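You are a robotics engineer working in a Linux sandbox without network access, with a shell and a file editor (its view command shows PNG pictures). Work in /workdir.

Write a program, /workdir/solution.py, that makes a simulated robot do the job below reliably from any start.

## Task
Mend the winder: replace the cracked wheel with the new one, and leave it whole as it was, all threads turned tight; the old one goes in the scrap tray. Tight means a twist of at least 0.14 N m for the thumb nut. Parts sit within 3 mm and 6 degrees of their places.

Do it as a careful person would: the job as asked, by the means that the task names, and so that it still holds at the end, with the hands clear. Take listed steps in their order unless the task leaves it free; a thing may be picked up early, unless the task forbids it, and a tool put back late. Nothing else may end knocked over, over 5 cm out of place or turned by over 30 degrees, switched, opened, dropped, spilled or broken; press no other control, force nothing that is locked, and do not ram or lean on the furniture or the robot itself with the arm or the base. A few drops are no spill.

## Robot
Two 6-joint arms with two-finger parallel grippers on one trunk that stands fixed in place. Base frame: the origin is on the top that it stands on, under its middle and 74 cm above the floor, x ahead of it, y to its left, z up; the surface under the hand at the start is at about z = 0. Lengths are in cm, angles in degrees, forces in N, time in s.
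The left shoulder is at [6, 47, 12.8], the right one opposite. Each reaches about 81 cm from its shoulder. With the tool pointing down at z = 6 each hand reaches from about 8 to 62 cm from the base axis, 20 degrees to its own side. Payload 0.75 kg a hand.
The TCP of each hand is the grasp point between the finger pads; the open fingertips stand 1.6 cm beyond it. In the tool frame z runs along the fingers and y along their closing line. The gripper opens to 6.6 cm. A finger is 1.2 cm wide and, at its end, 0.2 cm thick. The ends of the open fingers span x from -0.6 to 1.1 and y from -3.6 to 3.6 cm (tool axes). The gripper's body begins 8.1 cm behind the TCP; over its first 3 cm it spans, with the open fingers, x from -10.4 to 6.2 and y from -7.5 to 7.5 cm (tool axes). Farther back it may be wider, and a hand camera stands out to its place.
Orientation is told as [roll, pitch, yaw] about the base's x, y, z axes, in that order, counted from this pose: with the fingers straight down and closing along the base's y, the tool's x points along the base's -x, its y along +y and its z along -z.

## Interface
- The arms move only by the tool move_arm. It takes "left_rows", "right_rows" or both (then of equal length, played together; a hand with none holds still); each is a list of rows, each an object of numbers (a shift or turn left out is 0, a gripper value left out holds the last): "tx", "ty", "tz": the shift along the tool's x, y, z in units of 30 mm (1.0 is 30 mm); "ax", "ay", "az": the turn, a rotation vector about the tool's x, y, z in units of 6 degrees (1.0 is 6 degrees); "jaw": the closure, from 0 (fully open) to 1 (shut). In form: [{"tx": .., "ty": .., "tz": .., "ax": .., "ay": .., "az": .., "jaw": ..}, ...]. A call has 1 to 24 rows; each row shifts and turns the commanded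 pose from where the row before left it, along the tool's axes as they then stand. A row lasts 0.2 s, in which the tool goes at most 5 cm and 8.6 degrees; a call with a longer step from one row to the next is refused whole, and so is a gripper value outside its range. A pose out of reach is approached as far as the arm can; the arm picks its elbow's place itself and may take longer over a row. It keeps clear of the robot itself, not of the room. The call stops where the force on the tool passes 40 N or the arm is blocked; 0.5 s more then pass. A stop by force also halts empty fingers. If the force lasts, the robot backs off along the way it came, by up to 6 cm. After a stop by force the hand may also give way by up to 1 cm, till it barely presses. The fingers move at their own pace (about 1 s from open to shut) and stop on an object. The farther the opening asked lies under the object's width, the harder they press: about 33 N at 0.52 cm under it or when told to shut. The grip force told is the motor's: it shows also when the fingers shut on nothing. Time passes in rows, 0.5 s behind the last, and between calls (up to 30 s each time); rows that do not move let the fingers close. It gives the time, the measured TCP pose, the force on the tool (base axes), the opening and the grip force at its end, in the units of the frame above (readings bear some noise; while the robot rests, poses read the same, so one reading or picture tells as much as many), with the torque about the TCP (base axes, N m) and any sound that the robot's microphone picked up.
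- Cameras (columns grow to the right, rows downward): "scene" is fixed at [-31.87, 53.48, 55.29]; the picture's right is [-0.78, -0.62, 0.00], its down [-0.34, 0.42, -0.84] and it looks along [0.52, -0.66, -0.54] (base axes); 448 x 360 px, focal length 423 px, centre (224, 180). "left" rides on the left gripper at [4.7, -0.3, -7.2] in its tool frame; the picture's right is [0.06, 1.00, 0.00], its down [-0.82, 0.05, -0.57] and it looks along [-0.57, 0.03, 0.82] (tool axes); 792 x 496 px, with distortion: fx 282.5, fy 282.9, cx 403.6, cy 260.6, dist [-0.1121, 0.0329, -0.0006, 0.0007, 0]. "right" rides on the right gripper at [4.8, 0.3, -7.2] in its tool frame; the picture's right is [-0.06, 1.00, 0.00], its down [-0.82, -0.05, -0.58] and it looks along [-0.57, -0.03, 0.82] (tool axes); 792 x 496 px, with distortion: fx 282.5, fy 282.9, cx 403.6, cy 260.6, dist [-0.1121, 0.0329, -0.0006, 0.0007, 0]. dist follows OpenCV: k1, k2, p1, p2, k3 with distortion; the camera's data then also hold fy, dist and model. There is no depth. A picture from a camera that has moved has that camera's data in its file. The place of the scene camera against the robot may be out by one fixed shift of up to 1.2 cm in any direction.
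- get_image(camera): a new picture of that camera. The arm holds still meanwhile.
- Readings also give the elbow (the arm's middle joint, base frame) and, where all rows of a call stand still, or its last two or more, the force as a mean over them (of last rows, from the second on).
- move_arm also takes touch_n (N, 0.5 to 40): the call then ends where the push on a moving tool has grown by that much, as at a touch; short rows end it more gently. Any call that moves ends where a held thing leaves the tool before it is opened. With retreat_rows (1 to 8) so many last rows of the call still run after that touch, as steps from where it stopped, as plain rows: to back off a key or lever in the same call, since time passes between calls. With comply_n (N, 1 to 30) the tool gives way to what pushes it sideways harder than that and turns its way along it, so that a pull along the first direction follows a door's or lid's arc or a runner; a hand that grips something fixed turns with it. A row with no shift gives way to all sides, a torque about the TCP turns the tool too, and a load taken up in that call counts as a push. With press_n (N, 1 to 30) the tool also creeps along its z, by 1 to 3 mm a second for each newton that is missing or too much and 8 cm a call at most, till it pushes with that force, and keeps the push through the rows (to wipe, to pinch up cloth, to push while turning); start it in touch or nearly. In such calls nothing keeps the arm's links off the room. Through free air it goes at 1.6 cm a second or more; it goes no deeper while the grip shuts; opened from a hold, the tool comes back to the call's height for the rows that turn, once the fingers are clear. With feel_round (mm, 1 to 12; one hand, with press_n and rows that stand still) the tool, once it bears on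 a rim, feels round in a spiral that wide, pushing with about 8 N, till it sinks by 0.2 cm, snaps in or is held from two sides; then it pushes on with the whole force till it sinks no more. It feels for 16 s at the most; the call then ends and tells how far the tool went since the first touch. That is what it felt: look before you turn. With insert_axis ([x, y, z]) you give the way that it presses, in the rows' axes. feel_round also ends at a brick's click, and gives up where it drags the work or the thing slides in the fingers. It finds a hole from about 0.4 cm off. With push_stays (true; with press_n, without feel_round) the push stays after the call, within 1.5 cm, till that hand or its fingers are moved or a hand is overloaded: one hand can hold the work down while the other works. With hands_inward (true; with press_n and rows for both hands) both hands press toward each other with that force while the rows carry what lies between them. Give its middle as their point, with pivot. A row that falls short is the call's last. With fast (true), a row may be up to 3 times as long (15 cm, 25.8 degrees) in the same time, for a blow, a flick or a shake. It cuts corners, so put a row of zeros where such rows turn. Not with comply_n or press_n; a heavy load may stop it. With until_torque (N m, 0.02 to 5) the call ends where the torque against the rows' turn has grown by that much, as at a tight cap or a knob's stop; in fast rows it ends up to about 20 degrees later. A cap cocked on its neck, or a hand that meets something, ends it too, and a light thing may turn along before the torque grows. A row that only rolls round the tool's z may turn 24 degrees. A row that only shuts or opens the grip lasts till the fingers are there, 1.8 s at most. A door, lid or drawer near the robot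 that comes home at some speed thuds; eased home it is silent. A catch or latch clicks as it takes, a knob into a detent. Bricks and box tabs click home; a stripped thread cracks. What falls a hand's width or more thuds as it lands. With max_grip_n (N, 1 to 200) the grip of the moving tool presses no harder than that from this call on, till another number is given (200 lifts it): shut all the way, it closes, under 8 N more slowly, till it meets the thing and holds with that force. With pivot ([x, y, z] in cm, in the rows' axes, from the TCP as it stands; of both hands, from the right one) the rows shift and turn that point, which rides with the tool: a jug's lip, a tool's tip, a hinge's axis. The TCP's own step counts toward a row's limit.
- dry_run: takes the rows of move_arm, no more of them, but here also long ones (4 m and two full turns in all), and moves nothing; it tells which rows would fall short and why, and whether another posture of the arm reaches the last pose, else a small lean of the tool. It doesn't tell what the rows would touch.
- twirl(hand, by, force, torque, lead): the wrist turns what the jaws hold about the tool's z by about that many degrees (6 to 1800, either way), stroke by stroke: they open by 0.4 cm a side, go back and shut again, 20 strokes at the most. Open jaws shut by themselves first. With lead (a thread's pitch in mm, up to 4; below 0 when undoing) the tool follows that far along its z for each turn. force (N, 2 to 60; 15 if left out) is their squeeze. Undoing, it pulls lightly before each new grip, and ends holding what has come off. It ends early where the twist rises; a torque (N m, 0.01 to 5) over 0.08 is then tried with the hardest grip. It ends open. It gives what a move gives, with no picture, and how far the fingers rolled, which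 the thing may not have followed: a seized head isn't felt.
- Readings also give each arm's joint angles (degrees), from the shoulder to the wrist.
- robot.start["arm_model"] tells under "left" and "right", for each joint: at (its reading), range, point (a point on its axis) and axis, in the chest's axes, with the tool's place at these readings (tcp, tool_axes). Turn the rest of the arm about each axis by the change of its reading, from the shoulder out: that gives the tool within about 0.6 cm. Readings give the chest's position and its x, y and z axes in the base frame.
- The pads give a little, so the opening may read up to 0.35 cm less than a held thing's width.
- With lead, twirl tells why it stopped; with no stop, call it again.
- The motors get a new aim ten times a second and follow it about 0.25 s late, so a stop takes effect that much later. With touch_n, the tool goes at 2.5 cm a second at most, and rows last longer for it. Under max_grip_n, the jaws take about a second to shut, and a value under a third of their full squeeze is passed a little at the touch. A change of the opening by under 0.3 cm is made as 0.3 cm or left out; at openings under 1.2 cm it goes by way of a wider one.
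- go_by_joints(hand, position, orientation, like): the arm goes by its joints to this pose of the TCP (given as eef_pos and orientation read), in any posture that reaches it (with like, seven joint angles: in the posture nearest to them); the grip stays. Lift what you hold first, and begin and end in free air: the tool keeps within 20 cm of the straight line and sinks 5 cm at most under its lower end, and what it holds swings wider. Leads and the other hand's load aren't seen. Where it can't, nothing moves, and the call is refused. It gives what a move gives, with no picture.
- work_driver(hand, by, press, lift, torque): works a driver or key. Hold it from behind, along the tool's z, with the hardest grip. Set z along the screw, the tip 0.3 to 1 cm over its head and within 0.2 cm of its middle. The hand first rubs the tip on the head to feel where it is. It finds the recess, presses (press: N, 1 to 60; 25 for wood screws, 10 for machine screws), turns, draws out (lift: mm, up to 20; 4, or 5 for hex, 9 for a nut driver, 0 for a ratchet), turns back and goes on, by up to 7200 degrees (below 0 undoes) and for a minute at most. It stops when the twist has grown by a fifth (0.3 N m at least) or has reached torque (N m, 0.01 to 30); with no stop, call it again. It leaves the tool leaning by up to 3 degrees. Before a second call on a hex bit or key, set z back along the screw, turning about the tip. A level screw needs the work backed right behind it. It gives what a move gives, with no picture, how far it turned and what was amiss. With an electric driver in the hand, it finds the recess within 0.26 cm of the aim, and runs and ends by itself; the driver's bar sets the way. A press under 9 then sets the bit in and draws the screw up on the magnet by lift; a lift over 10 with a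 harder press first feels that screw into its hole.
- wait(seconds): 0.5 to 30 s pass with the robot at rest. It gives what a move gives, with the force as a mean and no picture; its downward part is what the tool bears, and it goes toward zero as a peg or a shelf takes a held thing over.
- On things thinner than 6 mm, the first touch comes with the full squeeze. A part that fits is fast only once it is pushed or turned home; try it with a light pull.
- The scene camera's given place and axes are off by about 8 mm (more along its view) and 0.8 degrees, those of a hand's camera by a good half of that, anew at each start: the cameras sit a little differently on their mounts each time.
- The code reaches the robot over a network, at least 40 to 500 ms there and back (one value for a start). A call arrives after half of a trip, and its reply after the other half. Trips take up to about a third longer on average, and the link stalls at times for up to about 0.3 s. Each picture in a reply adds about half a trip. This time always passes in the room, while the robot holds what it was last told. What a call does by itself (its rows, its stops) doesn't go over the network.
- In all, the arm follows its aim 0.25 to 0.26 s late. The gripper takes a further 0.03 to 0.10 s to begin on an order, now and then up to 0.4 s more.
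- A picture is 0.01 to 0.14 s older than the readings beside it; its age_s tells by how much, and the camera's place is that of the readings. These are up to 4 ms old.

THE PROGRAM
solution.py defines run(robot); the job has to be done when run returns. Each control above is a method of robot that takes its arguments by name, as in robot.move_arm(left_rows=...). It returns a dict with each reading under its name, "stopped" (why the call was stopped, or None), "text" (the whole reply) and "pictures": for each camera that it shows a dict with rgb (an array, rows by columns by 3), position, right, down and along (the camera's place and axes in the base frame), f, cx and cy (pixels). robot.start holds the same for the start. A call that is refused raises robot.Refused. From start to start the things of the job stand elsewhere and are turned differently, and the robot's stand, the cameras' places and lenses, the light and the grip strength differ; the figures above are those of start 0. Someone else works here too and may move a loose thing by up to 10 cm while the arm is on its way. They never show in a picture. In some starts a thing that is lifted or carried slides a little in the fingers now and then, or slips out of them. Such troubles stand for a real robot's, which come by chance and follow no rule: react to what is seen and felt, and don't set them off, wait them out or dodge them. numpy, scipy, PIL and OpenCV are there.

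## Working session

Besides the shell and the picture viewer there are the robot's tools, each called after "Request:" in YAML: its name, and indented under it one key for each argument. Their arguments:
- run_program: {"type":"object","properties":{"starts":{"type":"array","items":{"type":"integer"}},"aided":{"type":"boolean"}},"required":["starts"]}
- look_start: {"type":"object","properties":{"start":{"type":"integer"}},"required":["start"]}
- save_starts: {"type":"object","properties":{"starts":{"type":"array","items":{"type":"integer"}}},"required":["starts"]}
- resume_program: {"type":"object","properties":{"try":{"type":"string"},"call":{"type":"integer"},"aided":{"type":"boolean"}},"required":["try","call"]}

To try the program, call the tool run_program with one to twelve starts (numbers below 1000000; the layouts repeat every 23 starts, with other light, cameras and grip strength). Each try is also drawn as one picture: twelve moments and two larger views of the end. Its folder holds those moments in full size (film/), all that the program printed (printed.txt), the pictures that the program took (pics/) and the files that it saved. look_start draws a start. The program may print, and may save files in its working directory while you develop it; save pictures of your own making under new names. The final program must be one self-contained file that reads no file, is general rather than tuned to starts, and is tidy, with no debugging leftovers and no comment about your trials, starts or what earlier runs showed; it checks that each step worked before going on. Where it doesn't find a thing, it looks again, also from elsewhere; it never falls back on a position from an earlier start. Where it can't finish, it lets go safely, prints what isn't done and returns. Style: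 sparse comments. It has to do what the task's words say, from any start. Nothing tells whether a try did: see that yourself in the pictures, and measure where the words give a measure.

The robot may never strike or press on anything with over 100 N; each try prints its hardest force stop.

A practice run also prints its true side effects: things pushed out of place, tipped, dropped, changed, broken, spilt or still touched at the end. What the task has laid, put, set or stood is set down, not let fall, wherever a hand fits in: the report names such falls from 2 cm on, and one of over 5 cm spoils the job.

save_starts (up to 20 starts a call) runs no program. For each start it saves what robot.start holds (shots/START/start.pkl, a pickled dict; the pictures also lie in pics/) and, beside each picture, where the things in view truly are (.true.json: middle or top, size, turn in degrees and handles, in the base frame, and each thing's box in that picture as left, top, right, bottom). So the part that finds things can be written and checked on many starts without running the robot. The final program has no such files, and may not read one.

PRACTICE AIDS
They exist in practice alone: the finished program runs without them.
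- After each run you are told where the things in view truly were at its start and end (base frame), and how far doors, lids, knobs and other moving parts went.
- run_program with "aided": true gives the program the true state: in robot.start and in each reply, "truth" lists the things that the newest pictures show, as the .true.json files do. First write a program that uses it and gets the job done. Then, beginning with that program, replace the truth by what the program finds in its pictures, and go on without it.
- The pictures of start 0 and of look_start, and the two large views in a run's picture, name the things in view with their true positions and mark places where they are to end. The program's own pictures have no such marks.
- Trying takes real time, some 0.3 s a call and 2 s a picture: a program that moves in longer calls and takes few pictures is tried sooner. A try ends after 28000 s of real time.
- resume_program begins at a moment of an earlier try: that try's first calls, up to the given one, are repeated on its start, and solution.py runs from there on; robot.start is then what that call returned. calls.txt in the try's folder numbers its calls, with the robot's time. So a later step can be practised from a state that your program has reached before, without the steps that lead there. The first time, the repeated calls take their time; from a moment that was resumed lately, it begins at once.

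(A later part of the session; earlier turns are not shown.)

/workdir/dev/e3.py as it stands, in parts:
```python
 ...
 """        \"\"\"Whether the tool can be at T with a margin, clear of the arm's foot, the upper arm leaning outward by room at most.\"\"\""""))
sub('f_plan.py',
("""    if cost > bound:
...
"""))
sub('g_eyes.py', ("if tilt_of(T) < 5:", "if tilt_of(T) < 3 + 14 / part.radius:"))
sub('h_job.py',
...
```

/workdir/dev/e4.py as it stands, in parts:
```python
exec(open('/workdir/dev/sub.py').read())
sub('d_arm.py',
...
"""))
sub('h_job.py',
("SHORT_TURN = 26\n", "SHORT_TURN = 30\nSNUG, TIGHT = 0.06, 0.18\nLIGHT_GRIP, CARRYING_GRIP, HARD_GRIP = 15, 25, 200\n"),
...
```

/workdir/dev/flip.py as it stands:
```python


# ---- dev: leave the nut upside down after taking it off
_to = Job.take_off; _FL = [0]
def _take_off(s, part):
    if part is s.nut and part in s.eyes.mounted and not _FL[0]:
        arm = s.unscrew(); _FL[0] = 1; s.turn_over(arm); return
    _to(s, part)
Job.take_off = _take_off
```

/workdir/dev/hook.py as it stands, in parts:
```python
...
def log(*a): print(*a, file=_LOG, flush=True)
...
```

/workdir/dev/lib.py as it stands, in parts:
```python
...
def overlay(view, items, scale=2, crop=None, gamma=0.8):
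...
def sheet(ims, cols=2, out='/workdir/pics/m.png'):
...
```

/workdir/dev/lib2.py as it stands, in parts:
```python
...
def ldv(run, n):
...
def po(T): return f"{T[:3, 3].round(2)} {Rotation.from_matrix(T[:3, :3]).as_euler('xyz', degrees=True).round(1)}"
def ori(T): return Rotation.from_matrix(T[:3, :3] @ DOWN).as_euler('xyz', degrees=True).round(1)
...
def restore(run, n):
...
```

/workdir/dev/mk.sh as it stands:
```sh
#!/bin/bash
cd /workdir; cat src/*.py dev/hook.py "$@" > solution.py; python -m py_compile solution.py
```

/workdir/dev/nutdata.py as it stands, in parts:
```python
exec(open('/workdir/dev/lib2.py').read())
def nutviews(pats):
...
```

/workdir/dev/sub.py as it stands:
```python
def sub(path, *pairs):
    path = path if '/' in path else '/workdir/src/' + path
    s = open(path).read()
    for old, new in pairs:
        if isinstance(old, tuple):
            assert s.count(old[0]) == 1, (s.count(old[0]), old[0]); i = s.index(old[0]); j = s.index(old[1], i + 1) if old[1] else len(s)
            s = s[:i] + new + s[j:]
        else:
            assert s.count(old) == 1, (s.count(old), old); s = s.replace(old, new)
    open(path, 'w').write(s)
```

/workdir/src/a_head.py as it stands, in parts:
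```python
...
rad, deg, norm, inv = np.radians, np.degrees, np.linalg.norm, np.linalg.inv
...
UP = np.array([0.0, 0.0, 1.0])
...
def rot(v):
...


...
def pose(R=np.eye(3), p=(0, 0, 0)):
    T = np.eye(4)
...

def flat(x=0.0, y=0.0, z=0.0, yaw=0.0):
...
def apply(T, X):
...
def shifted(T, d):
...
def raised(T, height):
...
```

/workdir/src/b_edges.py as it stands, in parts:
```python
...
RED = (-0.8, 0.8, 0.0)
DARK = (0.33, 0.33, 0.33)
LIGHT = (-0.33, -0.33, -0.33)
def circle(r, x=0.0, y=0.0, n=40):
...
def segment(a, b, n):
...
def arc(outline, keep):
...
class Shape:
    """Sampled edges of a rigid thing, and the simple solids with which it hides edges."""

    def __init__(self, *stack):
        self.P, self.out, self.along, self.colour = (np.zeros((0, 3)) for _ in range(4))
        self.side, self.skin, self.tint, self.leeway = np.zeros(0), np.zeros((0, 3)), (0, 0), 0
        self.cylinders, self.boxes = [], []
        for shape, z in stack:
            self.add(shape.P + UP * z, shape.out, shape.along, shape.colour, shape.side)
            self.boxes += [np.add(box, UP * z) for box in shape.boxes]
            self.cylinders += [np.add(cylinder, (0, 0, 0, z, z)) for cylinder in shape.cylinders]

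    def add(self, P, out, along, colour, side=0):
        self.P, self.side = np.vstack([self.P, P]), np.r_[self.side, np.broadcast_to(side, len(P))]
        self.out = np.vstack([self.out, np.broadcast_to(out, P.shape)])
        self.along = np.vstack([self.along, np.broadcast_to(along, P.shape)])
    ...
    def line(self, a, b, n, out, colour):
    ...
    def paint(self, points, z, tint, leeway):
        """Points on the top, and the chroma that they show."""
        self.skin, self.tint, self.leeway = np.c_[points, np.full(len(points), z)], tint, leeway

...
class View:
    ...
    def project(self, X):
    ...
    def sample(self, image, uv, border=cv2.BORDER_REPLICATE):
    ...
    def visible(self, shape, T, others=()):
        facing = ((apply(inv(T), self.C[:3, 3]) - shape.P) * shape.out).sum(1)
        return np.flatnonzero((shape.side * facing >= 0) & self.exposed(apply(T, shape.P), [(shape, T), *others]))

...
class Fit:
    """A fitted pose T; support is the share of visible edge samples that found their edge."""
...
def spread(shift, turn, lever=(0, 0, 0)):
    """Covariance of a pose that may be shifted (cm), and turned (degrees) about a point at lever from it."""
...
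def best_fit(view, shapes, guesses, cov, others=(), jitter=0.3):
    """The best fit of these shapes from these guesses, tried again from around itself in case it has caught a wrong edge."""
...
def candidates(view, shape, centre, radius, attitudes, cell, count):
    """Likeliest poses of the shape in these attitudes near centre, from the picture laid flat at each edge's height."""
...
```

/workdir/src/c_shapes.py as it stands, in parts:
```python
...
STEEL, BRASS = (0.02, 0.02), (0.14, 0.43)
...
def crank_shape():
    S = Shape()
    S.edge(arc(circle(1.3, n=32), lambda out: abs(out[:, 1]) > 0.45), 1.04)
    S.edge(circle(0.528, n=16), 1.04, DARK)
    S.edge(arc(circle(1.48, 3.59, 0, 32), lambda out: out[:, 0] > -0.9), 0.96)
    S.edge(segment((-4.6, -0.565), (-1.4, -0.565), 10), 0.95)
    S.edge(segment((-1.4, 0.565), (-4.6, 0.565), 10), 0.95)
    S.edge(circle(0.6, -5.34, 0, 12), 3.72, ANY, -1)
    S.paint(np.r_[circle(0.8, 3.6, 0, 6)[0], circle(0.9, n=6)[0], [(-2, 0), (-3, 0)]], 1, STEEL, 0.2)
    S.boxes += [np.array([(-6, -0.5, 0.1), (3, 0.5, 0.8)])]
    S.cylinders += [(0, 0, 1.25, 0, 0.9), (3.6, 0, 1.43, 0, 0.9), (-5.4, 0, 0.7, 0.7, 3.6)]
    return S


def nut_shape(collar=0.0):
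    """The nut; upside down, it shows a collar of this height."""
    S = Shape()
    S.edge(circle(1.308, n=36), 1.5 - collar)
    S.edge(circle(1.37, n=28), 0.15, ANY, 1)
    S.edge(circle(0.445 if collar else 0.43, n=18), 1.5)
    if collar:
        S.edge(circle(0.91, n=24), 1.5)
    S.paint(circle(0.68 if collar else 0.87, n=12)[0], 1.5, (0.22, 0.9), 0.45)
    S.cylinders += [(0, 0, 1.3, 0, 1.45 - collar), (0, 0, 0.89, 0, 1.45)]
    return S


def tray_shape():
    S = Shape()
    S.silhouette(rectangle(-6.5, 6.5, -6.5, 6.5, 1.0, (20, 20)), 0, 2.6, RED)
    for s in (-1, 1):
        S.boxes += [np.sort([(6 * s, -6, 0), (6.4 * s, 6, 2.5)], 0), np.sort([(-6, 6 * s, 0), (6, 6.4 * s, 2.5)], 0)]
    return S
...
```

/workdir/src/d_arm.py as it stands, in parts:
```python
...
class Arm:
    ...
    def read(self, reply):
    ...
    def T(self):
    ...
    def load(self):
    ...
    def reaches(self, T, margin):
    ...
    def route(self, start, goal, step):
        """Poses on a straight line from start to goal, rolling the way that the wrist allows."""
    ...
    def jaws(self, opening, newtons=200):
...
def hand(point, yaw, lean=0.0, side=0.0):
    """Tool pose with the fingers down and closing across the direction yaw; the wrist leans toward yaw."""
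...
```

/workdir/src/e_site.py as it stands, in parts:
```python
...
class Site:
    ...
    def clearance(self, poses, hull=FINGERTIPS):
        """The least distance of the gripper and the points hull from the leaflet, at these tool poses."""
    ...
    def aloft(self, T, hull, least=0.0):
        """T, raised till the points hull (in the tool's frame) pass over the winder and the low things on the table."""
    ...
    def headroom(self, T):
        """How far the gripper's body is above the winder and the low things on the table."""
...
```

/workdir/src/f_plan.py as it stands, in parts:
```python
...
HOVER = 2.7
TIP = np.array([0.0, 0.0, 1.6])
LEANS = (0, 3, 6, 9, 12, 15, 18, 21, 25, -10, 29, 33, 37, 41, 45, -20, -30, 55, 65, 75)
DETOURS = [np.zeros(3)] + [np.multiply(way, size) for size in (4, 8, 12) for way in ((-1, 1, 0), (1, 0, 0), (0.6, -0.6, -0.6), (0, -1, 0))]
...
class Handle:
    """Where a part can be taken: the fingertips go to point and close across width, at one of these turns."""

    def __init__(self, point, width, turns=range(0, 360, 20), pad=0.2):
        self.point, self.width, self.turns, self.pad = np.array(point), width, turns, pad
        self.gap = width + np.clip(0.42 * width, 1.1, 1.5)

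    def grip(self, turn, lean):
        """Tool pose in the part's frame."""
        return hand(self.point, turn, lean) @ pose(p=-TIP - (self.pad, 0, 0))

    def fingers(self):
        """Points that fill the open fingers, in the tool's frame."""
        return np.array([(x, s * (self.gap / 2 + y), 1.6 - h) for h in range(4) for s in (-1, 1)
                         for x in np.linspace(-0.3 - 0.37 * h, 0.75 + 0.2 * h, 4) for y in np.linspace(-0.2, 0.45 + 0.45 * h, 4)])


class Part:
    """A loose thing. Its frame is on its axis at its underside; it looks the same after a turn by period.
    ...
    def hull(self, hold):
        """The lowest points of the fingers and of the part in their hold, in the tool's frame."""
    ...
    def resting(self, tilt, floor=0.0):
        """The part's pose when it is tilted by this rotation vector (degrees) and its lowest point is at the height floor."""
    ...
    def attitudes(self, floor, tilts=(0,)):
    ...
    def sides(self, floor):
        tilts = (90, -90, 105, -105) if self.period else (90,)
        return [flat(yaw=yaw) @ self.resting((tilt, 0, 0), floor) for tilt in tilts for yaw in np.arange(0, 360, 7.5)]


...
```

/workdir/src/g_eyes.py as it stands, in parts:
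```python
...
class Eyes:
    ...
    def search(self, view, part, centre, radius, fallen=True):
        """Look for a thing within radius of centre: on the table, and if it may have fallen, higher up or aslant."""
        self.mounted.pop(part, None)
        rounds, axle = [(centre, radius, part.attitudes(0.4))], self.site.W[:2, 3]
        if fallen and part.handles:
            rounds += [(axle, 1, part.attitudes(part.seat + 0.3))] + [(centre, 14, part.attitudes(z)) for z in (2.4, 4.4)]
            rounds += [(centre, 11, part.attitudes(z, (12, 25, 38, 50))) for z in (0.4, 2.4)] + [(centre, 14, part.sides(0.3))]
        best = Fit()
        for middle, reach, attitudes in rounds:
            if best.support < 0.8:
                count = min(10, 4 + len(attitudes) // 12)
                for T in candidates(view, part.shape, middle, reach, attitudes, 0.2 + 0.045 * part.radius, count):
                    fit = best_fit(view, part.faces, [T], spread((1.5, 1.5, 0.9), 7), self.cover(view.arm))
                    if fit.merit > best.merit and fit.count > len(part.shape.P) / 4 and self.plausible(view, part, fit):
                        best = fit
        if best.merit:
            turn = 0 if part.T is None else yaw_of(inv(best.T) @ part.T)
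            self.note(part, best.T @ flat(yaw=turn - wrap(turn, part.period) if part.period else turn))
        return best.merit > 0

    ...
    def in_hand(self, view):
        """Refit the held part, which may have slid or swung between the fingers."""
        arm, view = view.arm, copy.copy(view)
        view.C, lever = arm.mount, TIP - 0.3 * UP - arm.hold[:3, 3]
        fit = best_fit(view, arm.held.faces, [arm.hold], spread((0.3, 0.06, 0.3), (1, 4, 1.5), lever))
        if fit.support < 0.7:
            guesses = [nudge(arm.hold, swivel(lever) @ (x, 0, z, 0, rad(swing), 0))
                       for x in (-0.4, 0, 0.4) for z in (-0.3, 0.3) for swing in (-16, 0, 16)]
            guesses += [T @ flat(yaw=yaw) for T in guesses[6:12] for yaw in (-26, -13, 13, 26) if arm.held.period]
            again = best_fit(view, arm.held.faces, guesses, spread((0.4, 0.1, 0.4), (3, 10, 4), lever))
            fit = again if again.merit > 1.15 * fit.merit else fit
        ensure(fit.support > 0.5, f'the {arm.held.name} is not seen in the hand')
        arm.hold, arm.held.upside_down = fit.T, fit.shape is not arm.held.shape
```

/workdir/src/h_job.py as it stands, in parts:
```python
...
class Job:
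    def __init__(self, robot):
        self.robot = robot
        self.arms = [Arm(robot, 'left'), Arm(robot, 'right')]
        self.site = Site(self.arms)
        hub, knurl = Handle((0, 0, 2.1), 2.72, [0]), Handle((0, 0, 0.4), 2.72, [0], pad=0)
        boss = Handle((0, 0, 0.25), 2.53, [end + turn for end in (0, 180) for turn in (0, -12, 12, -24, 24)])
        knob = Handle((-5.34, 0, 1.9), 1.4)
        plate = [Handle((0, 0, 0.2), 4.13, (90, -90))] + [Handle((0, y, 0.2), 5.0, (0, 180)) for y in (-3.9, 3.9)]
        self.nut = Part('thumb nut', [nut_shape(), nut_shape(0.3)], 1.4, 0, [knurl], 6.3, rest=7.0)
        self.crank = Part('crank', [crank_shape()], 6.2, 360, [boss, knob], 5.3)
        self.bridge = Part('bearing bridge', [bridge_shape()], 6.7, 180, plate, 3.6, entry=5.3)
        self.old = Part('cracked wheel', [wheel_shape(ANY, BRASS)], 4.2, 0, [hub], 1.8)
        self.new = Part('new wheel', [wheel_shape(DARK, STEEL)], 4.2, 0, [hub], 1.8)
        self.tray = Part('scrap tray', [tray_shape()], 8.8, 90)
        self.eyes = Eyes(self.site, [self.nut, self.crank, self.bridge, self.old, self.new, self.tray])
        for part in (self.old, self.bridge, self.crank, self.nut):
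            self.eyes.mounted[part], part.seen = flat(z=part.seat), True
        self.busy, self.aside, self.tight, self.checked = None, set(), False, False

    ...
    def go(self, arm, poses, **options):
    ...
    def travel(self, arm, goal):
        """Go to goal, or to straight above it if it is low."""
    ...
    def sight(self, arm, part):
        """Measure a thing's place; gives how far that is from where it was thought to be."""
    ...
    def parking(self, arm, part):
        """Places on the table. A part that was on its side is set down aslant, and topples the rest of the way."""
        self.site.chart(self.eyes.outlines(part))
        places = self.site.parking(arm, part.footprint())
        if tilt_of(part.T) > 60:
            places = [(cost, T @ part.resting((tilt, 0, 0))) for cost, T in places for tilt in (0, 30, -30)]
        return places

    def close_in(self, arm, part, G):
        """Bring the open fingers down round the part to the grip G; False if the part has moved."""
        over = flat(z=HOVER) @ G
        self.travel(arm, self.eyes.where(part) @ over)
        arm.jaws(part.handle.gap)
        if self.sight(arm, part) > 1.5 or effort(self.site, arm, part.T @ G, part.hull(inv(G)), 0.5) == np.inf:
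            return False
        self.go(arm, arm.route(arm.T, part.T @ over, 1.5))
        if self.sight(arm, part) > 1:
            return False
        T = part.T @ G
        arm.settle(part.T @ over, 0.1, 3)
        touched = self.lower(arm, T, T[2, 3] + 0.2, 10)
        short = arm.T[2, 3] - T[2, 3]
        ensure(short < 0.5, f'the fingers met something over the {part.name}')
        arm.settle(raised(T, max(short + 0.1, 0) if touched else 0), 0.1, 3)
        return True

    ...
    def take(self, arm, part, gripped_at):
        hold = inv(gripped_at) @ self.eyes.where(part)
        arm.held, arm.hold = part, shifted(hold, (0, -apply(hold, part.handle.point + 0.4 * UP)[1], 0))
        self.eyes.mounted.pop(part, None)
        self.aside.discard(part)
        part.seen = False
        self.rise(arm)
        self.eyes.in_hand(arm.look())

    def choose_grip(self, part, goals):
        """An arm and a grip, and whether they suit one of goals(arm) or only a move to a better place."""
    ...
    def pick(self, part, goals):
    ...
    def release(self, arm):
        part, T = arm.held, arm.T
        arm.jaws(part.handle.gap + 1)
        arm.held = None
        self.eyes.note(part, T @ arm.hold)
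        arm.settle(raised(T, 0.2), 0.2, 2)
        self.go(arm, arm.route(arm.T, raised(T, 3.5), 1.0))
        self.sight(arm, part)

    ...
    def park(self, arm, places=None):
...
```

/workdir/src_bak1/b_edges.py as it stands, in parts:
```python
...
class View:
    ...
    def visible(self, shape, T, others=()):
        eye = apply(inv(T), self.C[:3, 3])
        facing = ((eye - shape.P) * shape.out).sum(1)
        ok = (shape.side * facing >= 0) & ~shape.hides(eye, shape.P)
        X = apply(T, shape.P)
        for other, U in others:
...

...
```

View /workdir/pics/m.png

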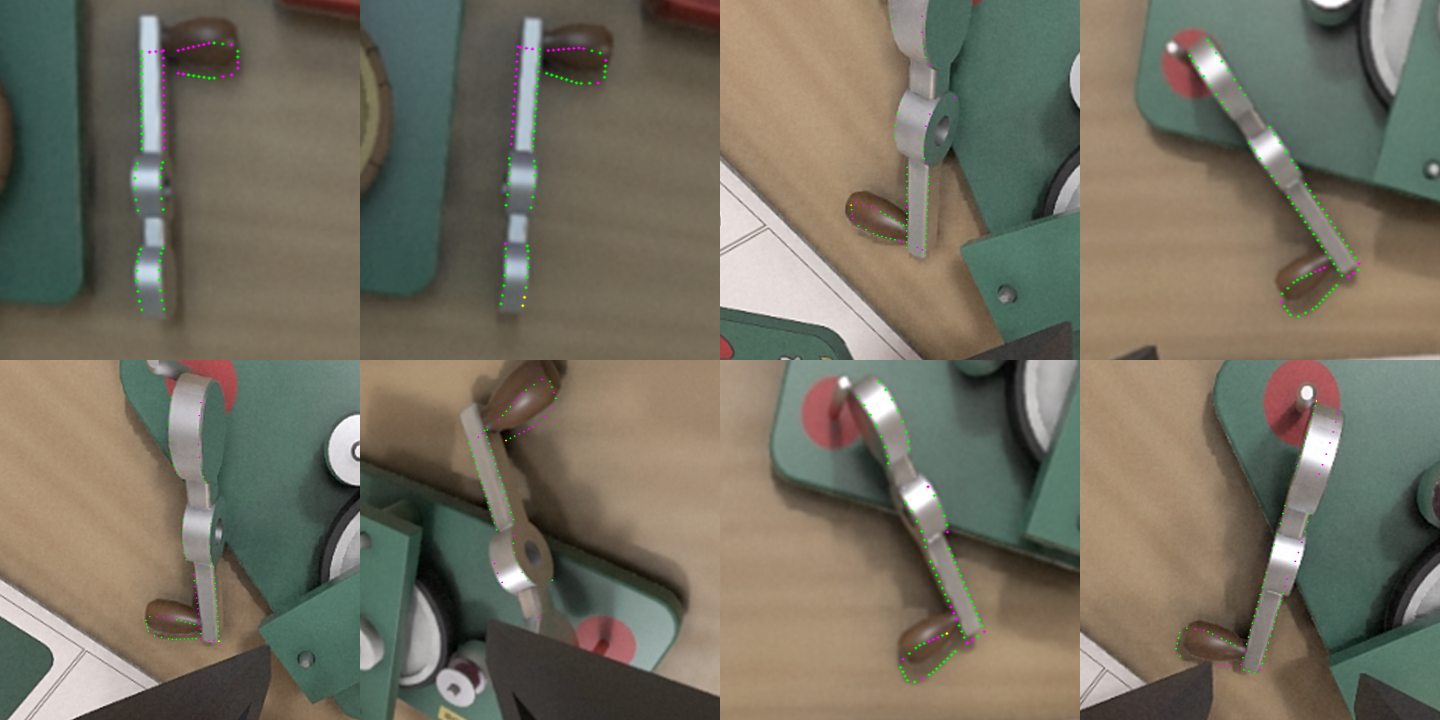

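```bash
cd /workdir; cat > /tmp/e.py <<'E'
exec(open('/workdir/dev/sub.py').read())
sub('c_shapes.py',("""(-5.4, 0, 0.7, 0.7, 3.6)]
    return S
""","""(-5.4, 0, 0.7, 0.7, 3.6)]
    S.cone = 0.3
    return S


def flank_shape():
    \"\"\"The crank as it looks from its side.\"\"\"
    S = Shape()
    for s in (-1, 1):
        rims = [arc(rim, lambda out: s * out[:, 1] > 0.5) for rim in (circle(1.3, n=20), circle(1.48, 3.59, 0, 24))]
        for pts, out in rims + [segment((-3.6 + 2.1 * s, 0.565 * s), (-3.6 - 2.1 * s, 0.565 * s), 14)]:
            out = np.c_[out, np.zeros(len(out))]
            for z, way in ((0.06, -1.2), (0.96, 1.2)):
                S.add(np.c_[pts, np.full(len(pts), z)], out + way * UP, np.cross(UP, out), LIGHT, 1)
        S.line((-5.39 + 0.47 * s, 0, 1.4), (-5.39 + 0.72 * s, 0, 2.7), 7, (s, 0, 0), RED)
        S.line((-5.39 + 0.72 * s, 0, 2.9), (-5.39 + 0.62 * s, 0, 3.55), 3, (s, 0, 0), RED)
    S.line((-5.74, 0, 3.8), (-5.04, 0, 3.8), 4, UP, RED)
    S.line((-5.85, 0, 0.25), (-5.85, 0, 0.75), 3, (-1, 0, 0), LIGHT)
    S.paint([(-5.39, 0)] * 6, np.linspace(1.8, 3.4, 6), (0.43, 0.42), 0.2)
    S.axis, S.cone = (0, 1, 0), 0.6
    return S
"""),("""    S.cylinders += [(0, 0, 1.3, 0, 1.45 - collar), (0, 0, 0.89, 0, 1.45)]
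""","""    S.cylinders += [(0, 0, 1.3, 0, 1.45 - collar), (0, 0, 0.89, 0, 1.45)]
    S.upside_down = collar > 0
"""))
sub('b_edges.py',('''"""Sampled edges of a rigid thing, and the simple solids with which it hides edges."""
''','''"""Sampled edges of a rigid thing, and the simple solids with which it hides edges.

    The edges hold for lines of sight whose cosine to axis is at least cone.
    """

    axis, cone, upside_down = UP, 0.0, False
'''),("""        facing = ((apply(inv(T), self.C[:3, 3]) - shape.P) * shape.out).sum(1)
        return np.flatnonzero((shape.side * facing >= 0) & self""","""        eye = apply(inv(T), self.C[:3, 3])
        facing = (shape.side * ((eye - shape.P) * shape.out).sum(1) >= 0) & (abs(eye @ shape.axis) >= shape.cone * norm(eye))
        return np.flatnonzero(facing & self"""),("Points on the top, and","Points on the surface, and"))
sub('g_eyes.py',("fit.shape is not arm.held.shape","fit.shape.upside_down"),
(("        rounds, axle = ","        best = Fit()"),'''        top, axle = part.shape, self.site.W[:2, 3]
        rounds = [(top, centre, radius, part.attitudes(0.4))]
        if fallen and part.handles:
            rounds += [(top, axle, 1, part.attitudes(part.seat + 0.3))] + [(top, centre, 14, part.attitudes(z)) for z in (2.4, 4.4)]
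            rounds += [(face, centre, 14, part.sides(0.4)) for face in part.faces if face.axis[1]]
            rounds += [(top, centre, 11, part.attitudes(z, (12, 25, 38, 50))) for z in (0.4, 2.4)]
'''),("for middle, reach, attitudes in rounds:","for shape, middle, reach, attitudes in rounds:"),("candidates(view, part.shape, middle,","candidates(view, shape, middle,"))
sub('f_plan.py',(", -30, 55, 65, 75)",", -30)"),
(('    """Where a part can be taken','    def fingers'),'''    """Where a part can be taken: the fingertips go to point and close across width, at one of these turns.

    The hand comes from the part's top, or from its side if roll is 90 degrees either way.
    """

    def __init__(self, point, width, turns=range(0, 360, 20), pad=0.2, roll=0):
        self.frame, self.width, self.turns, self.pad = pose(rot((rad(roll), 0, 0)), point), width, turns, pad
        self.gap = width + np.clip(0.42 * width, 1.1, 1.5) + 0.6 * bool(roll)

    def grip(self, turn, lean):
        """Tool pose in the part's frame."""
        return self.frame @ hand((0, 0, 0), turn, lean) @ pose(p=-TIP - (self.pad, 0, 0))

'''),("""        tilts = (90, -90, 105, -105) if self.period else (90,)
        return [flat(yaw=yaw) @ self.resting((tilt, 0, 0), floor) for tilt in tilts for yaw in np.arange(0, 360, 7.5)]""",
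"""        return [flat(yaw=yaw) @ self.resting((tilt, 0, 0), floor) for tilt in (90, -90) for yaw in np.arange(0, 360, 5)]"""))
sub('h_job.py',("[crank_shape()], 6.2, 360, [boss, knob], 5.3)","[crank_shape(), flank_shape()], 6.2, 360, [boss, *flanks, knob], 5.3)"),
("        knob = Handle(","        flanks = [Handle((0, 0.2 * s, 0.52), 1.04, (0, 180), roll=90 * s) for s in (-1, 1)]\n        knob = Handle("),
("for tilt in (0, 30, -30)]","for tilt in (55, -55)]"),
("over = flat(z=HOVER) @ G","over = shifted(G, HOVER * part.handle.frame[:3, 2])"),
("-apply(hold, part.handle.point + 0.4 * UP)[1]","-apply(hold @ part.handle.frame, 0.4 * UP)[1]"),
("""        self.go(arm, arm.route(arm.T, raised(T, 3.5), 1.0))
        self.sight(arm, part)""","""        self.go(arm, arm.route(arm.T, shifted(T, 3.5 * (UP - T[2, 1] * T[:3, 1])), 1.0))
        self.sight(arm, part)"""))
E
python3 /tmp/e.py; sed -i 's/part.handle.point/part.handle.frame[:3, 3]/' dev/hook.py; cat > /tmp/b.py <<'E'
exec(open('/workdir/dev/lib2.py').read())
L=[x for x in pickle.load(open('/tmp/sides.pkl','rb')) if x[3]<33]
for run,n,t,dist in L[:4]+L[4:-3:2]+L[-3:]:
    j,v,d=restore(run,n); c=j.crank; t0=time.time(); c.seen=False
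    ok=j.eyes.search(v,c,np.array(t['centre'][:2])+(2,-3),20)
    f=best_fit(v,c.faces,[c.T],spread(.3,2)); X=apply(f.T,f.shape.skin); lg=np.log(v.sample(v.img,v.project(X)[None])[0]+5)
    s=''
    if ok:
        try: arm,G,_=j.choose_grip(c,lambda arm:j.parking(arm,c)); s=f'{arm.side} {ori(c.T@G)} h{c.handles.index(c.handle)}'
        except Miss as e: s=str(e)
    print(run[-3:],n,ok,po(c.T),(apply(c.T,(-.55,0,1.9))-t['centre']).round(1),round(f.support,2),np.median(lg[:,:2]-lg[:,1:],0).round(2),s,round(time.time()-t0))
E
python3 /tmp/b.py
```

```text
146 27 True [21.34 11.39  3.53] [ 45.2 -10.9   1.9] [-0.1 -2.   3.4] 0.65 [-0.05 -0.05] left [10.8 -8.1 69.3] h3 18
146 28 True [18.06  1.24  5.43] [   5.1   -8.3 -160.1] [ -1.9 -10.3   5.9] 0.62 [0.04 0.2 ] left [-6.8  7.1  7.9] h0 16
146 30 True [21.61  9.31  1.94] [-52.7 -11.7  -1.6] [ 0.2 -1.2  1.7] 0.59 [-0.05 -0.06] left [-41.2 -17.1 -31.7] h0 16
146 32 True [22.38 11.09  3.9 ] [57.1 16.1  0.7] [ 1.5 -2.5  3.7] 0.71 [-0.06 -0.03] right [  8.7 -28.9  91.9] h3 14
140 82 False [19.92  2.01  5.38] [ 0.  0. 54.] [-5.2  9.2  4.8] 0.23 [0.03 0.18]  15
140 84 False [23.94 -4.93  2.56] [ 72.3 -12.6  41.1] [-0.2  0.9  0.5] 0.24 [0.13 0.24]  16
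140 86 False [23.94 -4.93  2.56] [ 72.3 -12.6  41.1] [-0.2  0.9  0.5] 0.35 [0.06 0.16]  17
140 88 True [24.05 -5.88  1.99] [ -47.9  -10.6 -145.2] [0.7 1.  0.6] 0.59 [0.05 0.03] right [-36.5  -5.  177.9] h0 16
140 90 False [24.04 -5.8   2.17] [ -48.4  -10.7 -145.2] [0.7 1.1 0.8] 0.48 [0.05 0.04]  15
140 92 True [42.27 -2.36  0.26] [0.5 6.6 5.7] [17.1  5.2 -0.3] 0.6 [-0.1   0.11] no arm can take the crank 16
140 95 False [20.58 -1.62 -0.73] [   4.4    7.9 -173.2] [-4.   6.2 -1.3] 0.18 [0.01 0.01]  18
140 98 False [20.58 -1.62 -0.73] [   4.4    7.9 -173.2] [-4.   6.2 -1.3] 0.37 [0.01 0.01]  19
140 101 False [24.68 -5.1   0.75] [ 0.   0.  42.4] [-0.5  2.1  0.1] 0.38 [0.15 0.19]  19
140 106 True [23.79 -6.2   1.41] [ -91.1   -1.9 -143.2] [ 0.6  0.2 -1.1] 0.87 [0.15 0.14] right [ 1.1  1.9 36.8] h2 10
141 32 True [35.21 27.6   3.86] [  55.3   13.7 -170.7] [ 0.5 -0.1  3.7] 0.67 [0.04 0.07] left [-45.1 -26.7 -14.2] h0 16
141 47 False [35.04 27.57  2.73] [  54.9   18.9 -170.2] [ 0.2 -0.2  2.6] 0.19 [0.16 0.49]  16
141 73 False [35.04 27.57  2.73] [  54.9   18.9 -170.2] [-0.3 -0.4  2.6] 0.28 [0.2  0.32]  15
```

```bash
cd /workdir; cat > /tmp/b.py <<'E'
exec(open('/workdir/dev/lib2.py').read())
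L=[x for x in pickle.load(open('/tmp/sides.pkl','rb')) if x[3]<33]
S=flank_shape(); P=Part('crank',[crank_shape(),S],6.2,360); ims=[]
for run,n,t,dist in L[:4]+L[4:-3:2]+L[-3:]:
    d,v=ldv(run,n); t0=time.time()
    C=candidates(v,S,np.array(t['centre'][:2])+(2,-3),14,P.sides(.4),.48,10); t1=time.time()-t0
    F=[best_fit(v,[S],[T],spread((1.5,1.5,.9),7)) for T in C]; k=int(np.argmax([f.merit for f in F])); f=F[k]
    X=apply(f.T,S.skin); lg=np.log(v.sample(v.img,v.project(X)[None])[0]+5)
    print(run[-3:],n,k,po(f.T),(apply(f.T,(-.55,0,1.9))-t['centre']).round(1),round(f.support,2),round(f.count),np.median(lg[:,:2]-lg[:,1:],0).round(2),round(t1,1))
    c=v.project(np.array(t['centre'],float)); h=282*8/dist; c=np.clip(c,h,(792-h,496-h))
    ims.append(cv2.resize(overlay(v,[(S,f.T)],2,(c[0]-h,c[1]-h,c[0]+h,c[1]+h)),(250,250)))
sheet(ims,6)
E
python3 /tmp/b.py
```

```text
146 27 0 [21.56  9.57  1.6 ] [-91.7  -0.8  -0.3] [ 0.3 -0.5  0.2] 0.6 50 [0.17 0.14] 0.2
146 28 0 [21.46  9.72  1.96] [-92.5  -3.2  -2.4] [ 0.3 -0.4  0.6] 0.57 36 [0.18 0.13] 0.2
146 30 1 [21.78  9.56  1.78] [-90.4  -2.4   1.5] [ 0.5 -0.6  0.4] 0.56 47 [0.14 0.04] 0.2
146 32 6 [30.74 -4.19  2.21] [87.8  0.8 87.9] [ 11.9 -16.8   1. ] 0.57 47 [-0.46  0.11] 0.2
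140 82 6 [39.2  -9.4   1.82] [ 83.7   0.2 -12. ] [13.5 -3.5 -0.5] 0.46 38 [0.06 0.02] 0.2
140 84 0 [34.65  3.49  1.87] [90.  0. 75.] [11.5 10.1 -0.6] 0.0 0 [-0.28  0.15] 0.2
140 86 2 [23.6  -5.71  1.53] [ -91.2   -2.8 -154.2] [ 0.1  0.4 -1. ] 0.55 45 [0.3  0.25] 0.2
140 88 1 [23.89 -6.31  1.35] [ -90.7   -4.7 -144.2] [ 0.6  0.1 -1.2] 0.65 54 [0.3  0.26] 0.2
140 90 1 [23.33 -6.15  1.67] [ -93.4   -2.2 -149.5] [-0.   0.1 -1. ] 0.69 57 [0.25 0.19] 0.2
140 92 1 [24.03 -6.29  1.28] [ -91.4   -6.2 -143.4] [ 0.8  0.1 -1.3] 0.68 56 [0.26 0.26] 0.2
140 95 2 [23.9  -6.73  1.28] [ -95.1    0.4 -136.9] [ 0.8 -0.1 -1.4] 0.58 40 [0.2  0.17] 0.2
140 98 4 [23.54 -5.69  1.38] [ -91.8   -3.6 -154.3] [ 0.1  0.4 -1.2] 0.59 49 [0.31 0.25] 0.2
140 101 0 [23.11 -6.31  1.53] [ -93.5   -2.6 -149.2] [-0.2 -0.1 -1.1] 0.68 56 [0.21 0.13] 0.2
140 106 2 [23.79 -6.2   1.41] [ -91.2   -1.9 -143.2] [ 0.6  0.2 -1.2] 0.87 53 [0.15 0.14] 0.2
141 32 1 [34.38 28.63  2.18] [89.1  1.5  9.8] [-0.5 -2.6  0.9] 0.67 44 [0.9  0.28] 0.2
141 47 3 [27.53 17.4   1.9 ] [-96.1   4.7  63. ] [ -9.1 -11.5   0.4] 0.36 29 [1.22 0.34] 0.2
141 73 0 [34.57 13.21  1.87] [-90.   0. 110.] [ -2.2 -17.5   0.6] 0.0 0 [0.04 0.13] 0.2
```

View /workdir/pics/m.png

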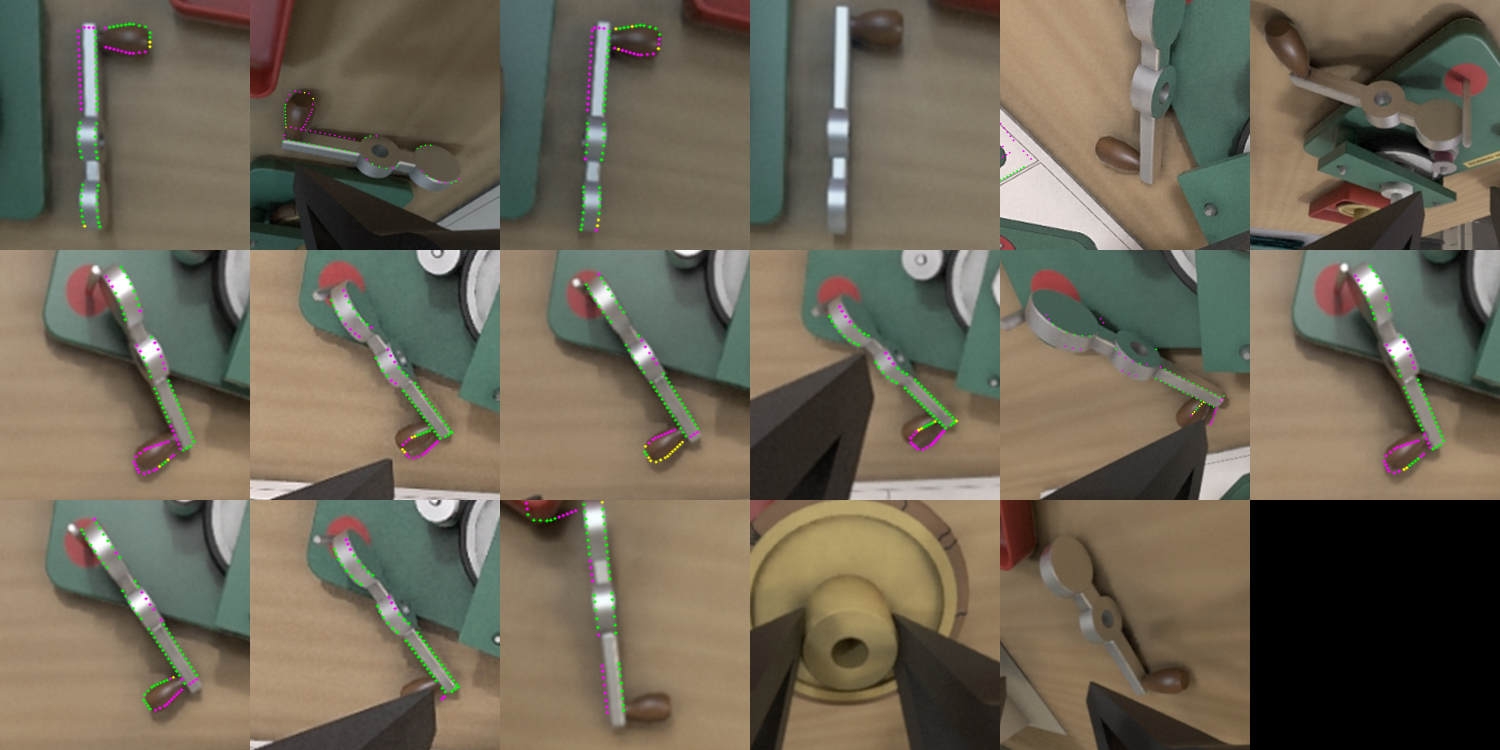

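```bash
cd /workdir; cat > /tmp/e.py <<'E'
exec(open('/workdir/dev/sub.py').read())
sub('c_shapes.py',(("        for pts, out in rims + [","    S.axis, S.cone = (0"),'''        bar = segment((-3.6 + 2.1 * s, 0.565 * s), (-3.6 - 2.1 * s, 0.565 * s), 14)
        for (pts, out), low, high in zip(rims + [bar], (0, 0.08, 0.17), (1.02, 0.95, 0.93)):
            out = np.c_[out, np.zeros(len(out))]
            for z, way in ((low, -1.2), (high, 1.2)):
                S.add(np.c_[pts, np.full(len(pts), z)], out + way * UP, np.cross(UP, out), LIGHT, 1)
        S.line((-5.39 + 0.47 * s, 0, 1.4), (-5.39 + 0.72 * s, 0, 2.7), 7, (s, 0, 0), DARK)
        S.line((-5.39 + 0.72 * s, 0, 2.9), (-5.39 + 0.62 * s, 0, 3.55), 3, (s, 0, 0), DARK)
    S.line((-5.74, 0, 3.8), (-5.04, 0, 3.8), 4, UP, DARK)
    S.line((-5.85, 0, 0.25), (-5.85, 0, 0.75), 3, (-1, 0, 0), LIGHT)
    S.paint([(x, 0) for x in (-4.5, -3.5, -2.5, -0.5, 0.5, 3, 4)], 0.55, STEEL, 0.2)
'''))
E
python3 /tmp/e.py; python3 /tmp/b.py
```

```text
146 27 6 [21.51  9.61  1.51] [-89.9  -2.7  -0.2] [ 0.3 -0.5  0.2] 0.81 67 [-0.08 -0.06] 0.2
146 28 0 [21.48  9.68  1.91] [-92.1  -3.9  -1.9] [ 0.3 -0.4  0.5] 0.64 40 [0.08 0.22] 0.2
146 30 0 [21.69  9.61  1.61] [-90.8  -2.1   0.5] [ 0.4 -0.5  0.3] 0.79 66 [-0.09 -0.07] 0.2
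146 32 0 [22.56  9.46  1.88] [-94.7  -0.6   0.8] [ 1.3 -0.6  0.4] 0.66 54 [-0.08 -0.04] 0.2
140 82 7 [22.49 -7.41  2.14] [ -90.6    4.2 -135.4] [-0.6 -0.8 -0.3] 0.52 34 [0.05 0.04] 0.2
140 84 0 [34.65  3.97  1.87] [90.  0. 75.] [11.5 10.5 -0.6] 0.0 0 [0.05 0.03] 0.2
140 86 0 [23.85 -5.67  2.08] [ -90.    -1.4 -153.8] [ 0.4  0.5 -0.4] 0.7 58 [0.05 0.05] 0.2
140 88 0 [23.68 -6.31  1.7 ] [ -88.    -3.2 -143.5] [ 0.5  0.1 -0.8] 0.85 71 [0.01 0.04] 0.2
140 90 0 [23.65 -6.    2.59] [ -87.5    1.9 -148.7] [0.3 0.3 0.2] 0.92 76 [0.06 0.04] 0.2
140 92 0 [23.93 -6.22  1.59] [ -89.3   -7.4 -143.5] [ 0.7  0.2 -1. ] 0.92 76 [0.02 0.06] 0.2
140 95 0 [23.89 -6.76  1.37] [ -88.2   -2.  -137.1] [ 0.8 -0.2 -1.1] 0.74 54 [-0.18  0.1 ] 0.2
140 98 0 [23.88 -5.71  2.24] [ -89.9   -0.5 -154.5] [ 0.4  0.4 -0.3] 0.73 61 [0.06 0.05] 0.2
140 101 0 [23.67 -6.    2.52] [ -87.9    1.5 -148.4] [0.3 0.3 0.1] 0.89 74 [0.06 0.04] 0.2
140 106 3 [23.85 -6.04  1.7 ] [ -89.8   -2.9 -143. ] [ 0.6  0.4 -0.8] 0.89 55 [0.03 0.04] 0.2
141 32 0 [34.22 27.58  1.52] [  91.8   -3.3 -169.4] [-0.3  0.2  0.1] 0.84 70 [0.02 0.05] 0.2
141 47 3 [27.68 17.68  1.93] [-97.9   6.8  61.6] [ -9.  -11.2   0.4] 0.4 33 [0.76 0.14] 0.2
141 73 3 [34.72 28.02  1.91] [  93.7   -2.1 -165.9] [-0.4  0.5  0.5] 0.52 31 [0.18 0.29] 0.2
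```

View /workdir/pics/m.png

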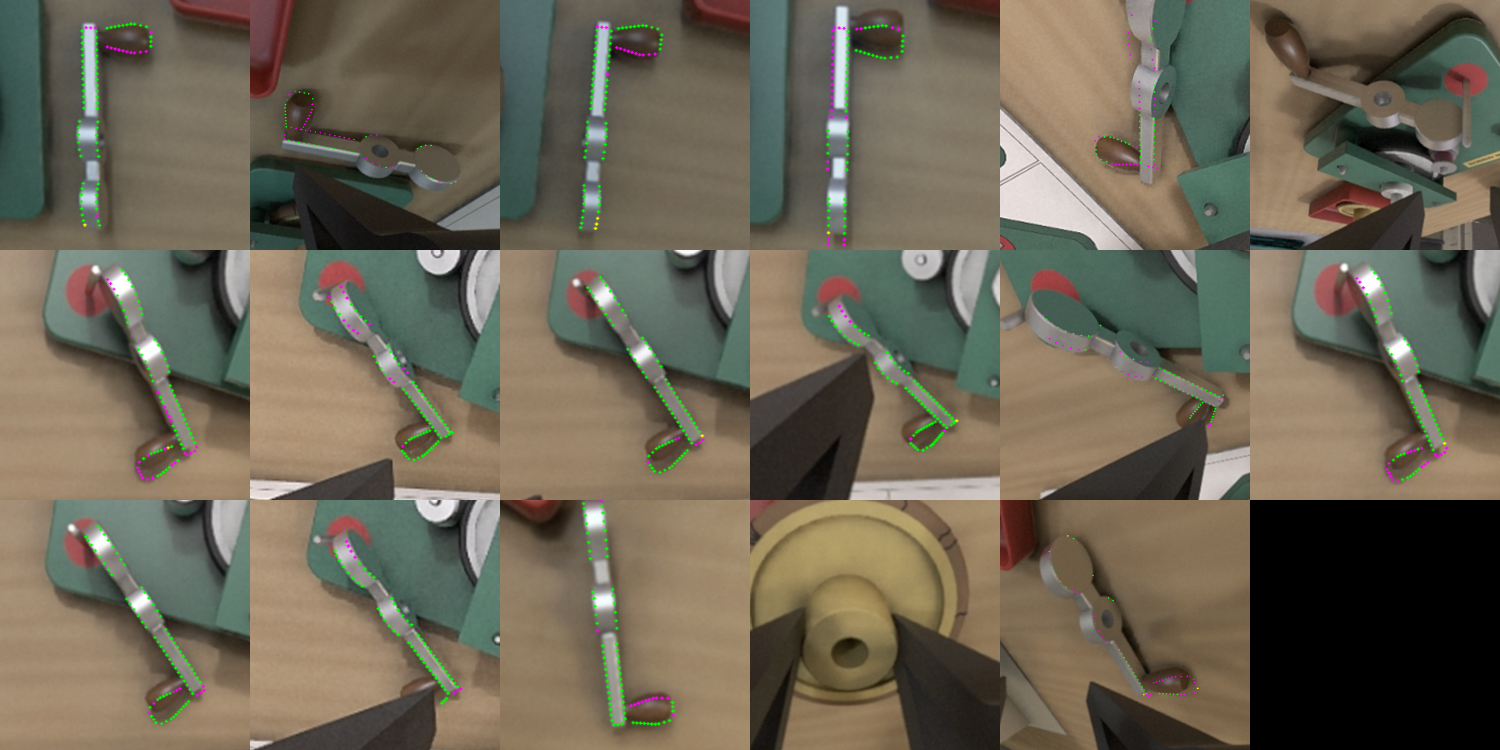

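```bash
cd /workdir; sed -i 's/    S.cone = 0.3/    S.cone = 0.45/' src/c_shapes.py; cat > /tmp/b.py <<'E'
exec(open('/workdir/dev/lib2.py').read())
L=[x for x in pickle.load(open('/tmp/sides.pkl','rb')) if x[3]<33]
for run,n,t,dist in L[:4]+L[4:-3:3]+L[-3:-2]:
    j,v,d=restore(run,n); c=j.crank; t0=time.time(); c.seen=False
    ok=j.eyes.search(v,c,np.array(t['centre'][:2])+(2,-3),20)
    f=best_fit(v,c.faces,[c.T],spread(.3,2))
    s=''
    if ok:
        try: arm,G,_=j.choose_grip(c,lambda arm:j.parking(arm,c)); s=f'{arm.side} {ori(c.T@G)} h{c.handles.index(c.handle)}'
        except Miss as e: s=str(e)
    print(run[-3:],n,ok,po(c.T),(apply(c.T,(-.55,0,1.9))-t['centre']).round(1),round(f.support,2),round(f.count),s,round(time.time()-t0))
E
python3 /tmp/b.py
```

```text
146 27 True [21.51  9.61  1.5 ] [-89.9  -2.7  -0.2] [ 0.3 -0.5  0.2] 0.82 68 left [ 0.1 -2.7 -0.2] h2 10
146 28 True [21.32 11.09  2.15] [90.6 -1.2 -5.2] [-0.1 -2.8  0.8] 0.96 32 left [ 0.6 -1.2 -5.2] h1 9
146 30 True [21.69  9.61  1.61] [-90.8  -2.1   0.5] [ 0.4 -0.5  0.3] 0.79 66 left [-0.8 -2.1  0.5] h2 16
146 32 True [22.38 11.09  3.9 ] [57.1 16.1  0.7] [ 1.5 -2.5  3.7] 0.71 65 right [  8.7 -28.9  91.9] h3 20
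140 82 False [19.92  2.01  5.38] [ 0.  0. 54.] [-5.2  9.2  4.8] 0.23 23  17
140 85 True [23.64 -6.06  2.47] [ -88.5    1.2 -148. ] [0.3 0.2 0. ] 0.9 74 right [-1.5 -1.2 32. ] h2 9
140 88 True [23.68 -6.31  1.7 ] [ -88.    -3.2 -143.5] [ 0.5  0.1 -0.8] 0.85 71 right [-2.   3.2 36.5] h2 10
140 91 True [23.81 -5.67  2.19] [ -90.3   -0.8 -154.5] [ 0.3  0.5 -0.3] 0.72 59 right [ 0.3  0.8 25.5] h2 16
140 95 True [23.92 -6.98  1.05] [ -88.5    4.8 -133.1] [ 0.9 -0.3 -1.4] 0.69 49 no arm can take the crank 18
140 100 True [23.55 -5.96  2.74] [ -86.9  -11.2 -150.4] [0.2 0.3 0.2] 0.77 56 right [   3.1  -11.2 -150.4] h2 16
140 106 True [23.85 -6.04  1.7 ] [ -89.8   -2.9 -143. ] [ 0.6  0.4 -0.8] 0.89 55 right [-0.2  2.9 37. ] h2 9
141 32 True [34.22 27.58  1.53] [  91.7   -3.3 -169.4] [-0.3  0.2  0.1] 0.84 69 left [-1.7  3.3 10.6] h1 7
```

```bash
cd /workdir; cat dev/flip.py > dev/side.py; cat >> dev/side.py <<'E'
_to2 = Job.take_off; _SD = [0]
def _take_off2(s, part):
    if part is s.crank and not _SD[0]:
        _SD[0] = 1
        arm = s.pick(part, lambda arm: s.parking(arm, part))
        opts = []
        for c, P in s.parking(arm, part):
            for tilt in (80, -80):
                T = P @ part.resting((tilt, 0, 0)) @ inv(arm.hold)
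                T = raised(T, max(0.5, 1.5 - s.site.headroom(T)))
                if arm.reaches(T, 2) and arm.reaches(s.site.aloft(T, arm.hull()), 2) and s.site.clearance([T]) > 3 and s.site.headroom(T) > 1: opts.append((c + T[2, 3], T))
        if opts:
            T = min(opts, key=first)[1]
            s.travel(arm, T); s.go(arm, arm.route(arm.T, T, 1.0)); arm.jaws(6.6); arm.held = None; part.T, part.seen = T @ arm.hold, False
            s.go(arm, arm.route(arm.T, T @ pose(p=(0, 0, -5)), 1.0)); log('  DROP crank'); return
        log('no side option'); return s.park(arm)
    _to2(s, part)
Job.take_off = _take_off2
E
sh dev/mk.sh dev/side.py
```

```text
(no output)
```

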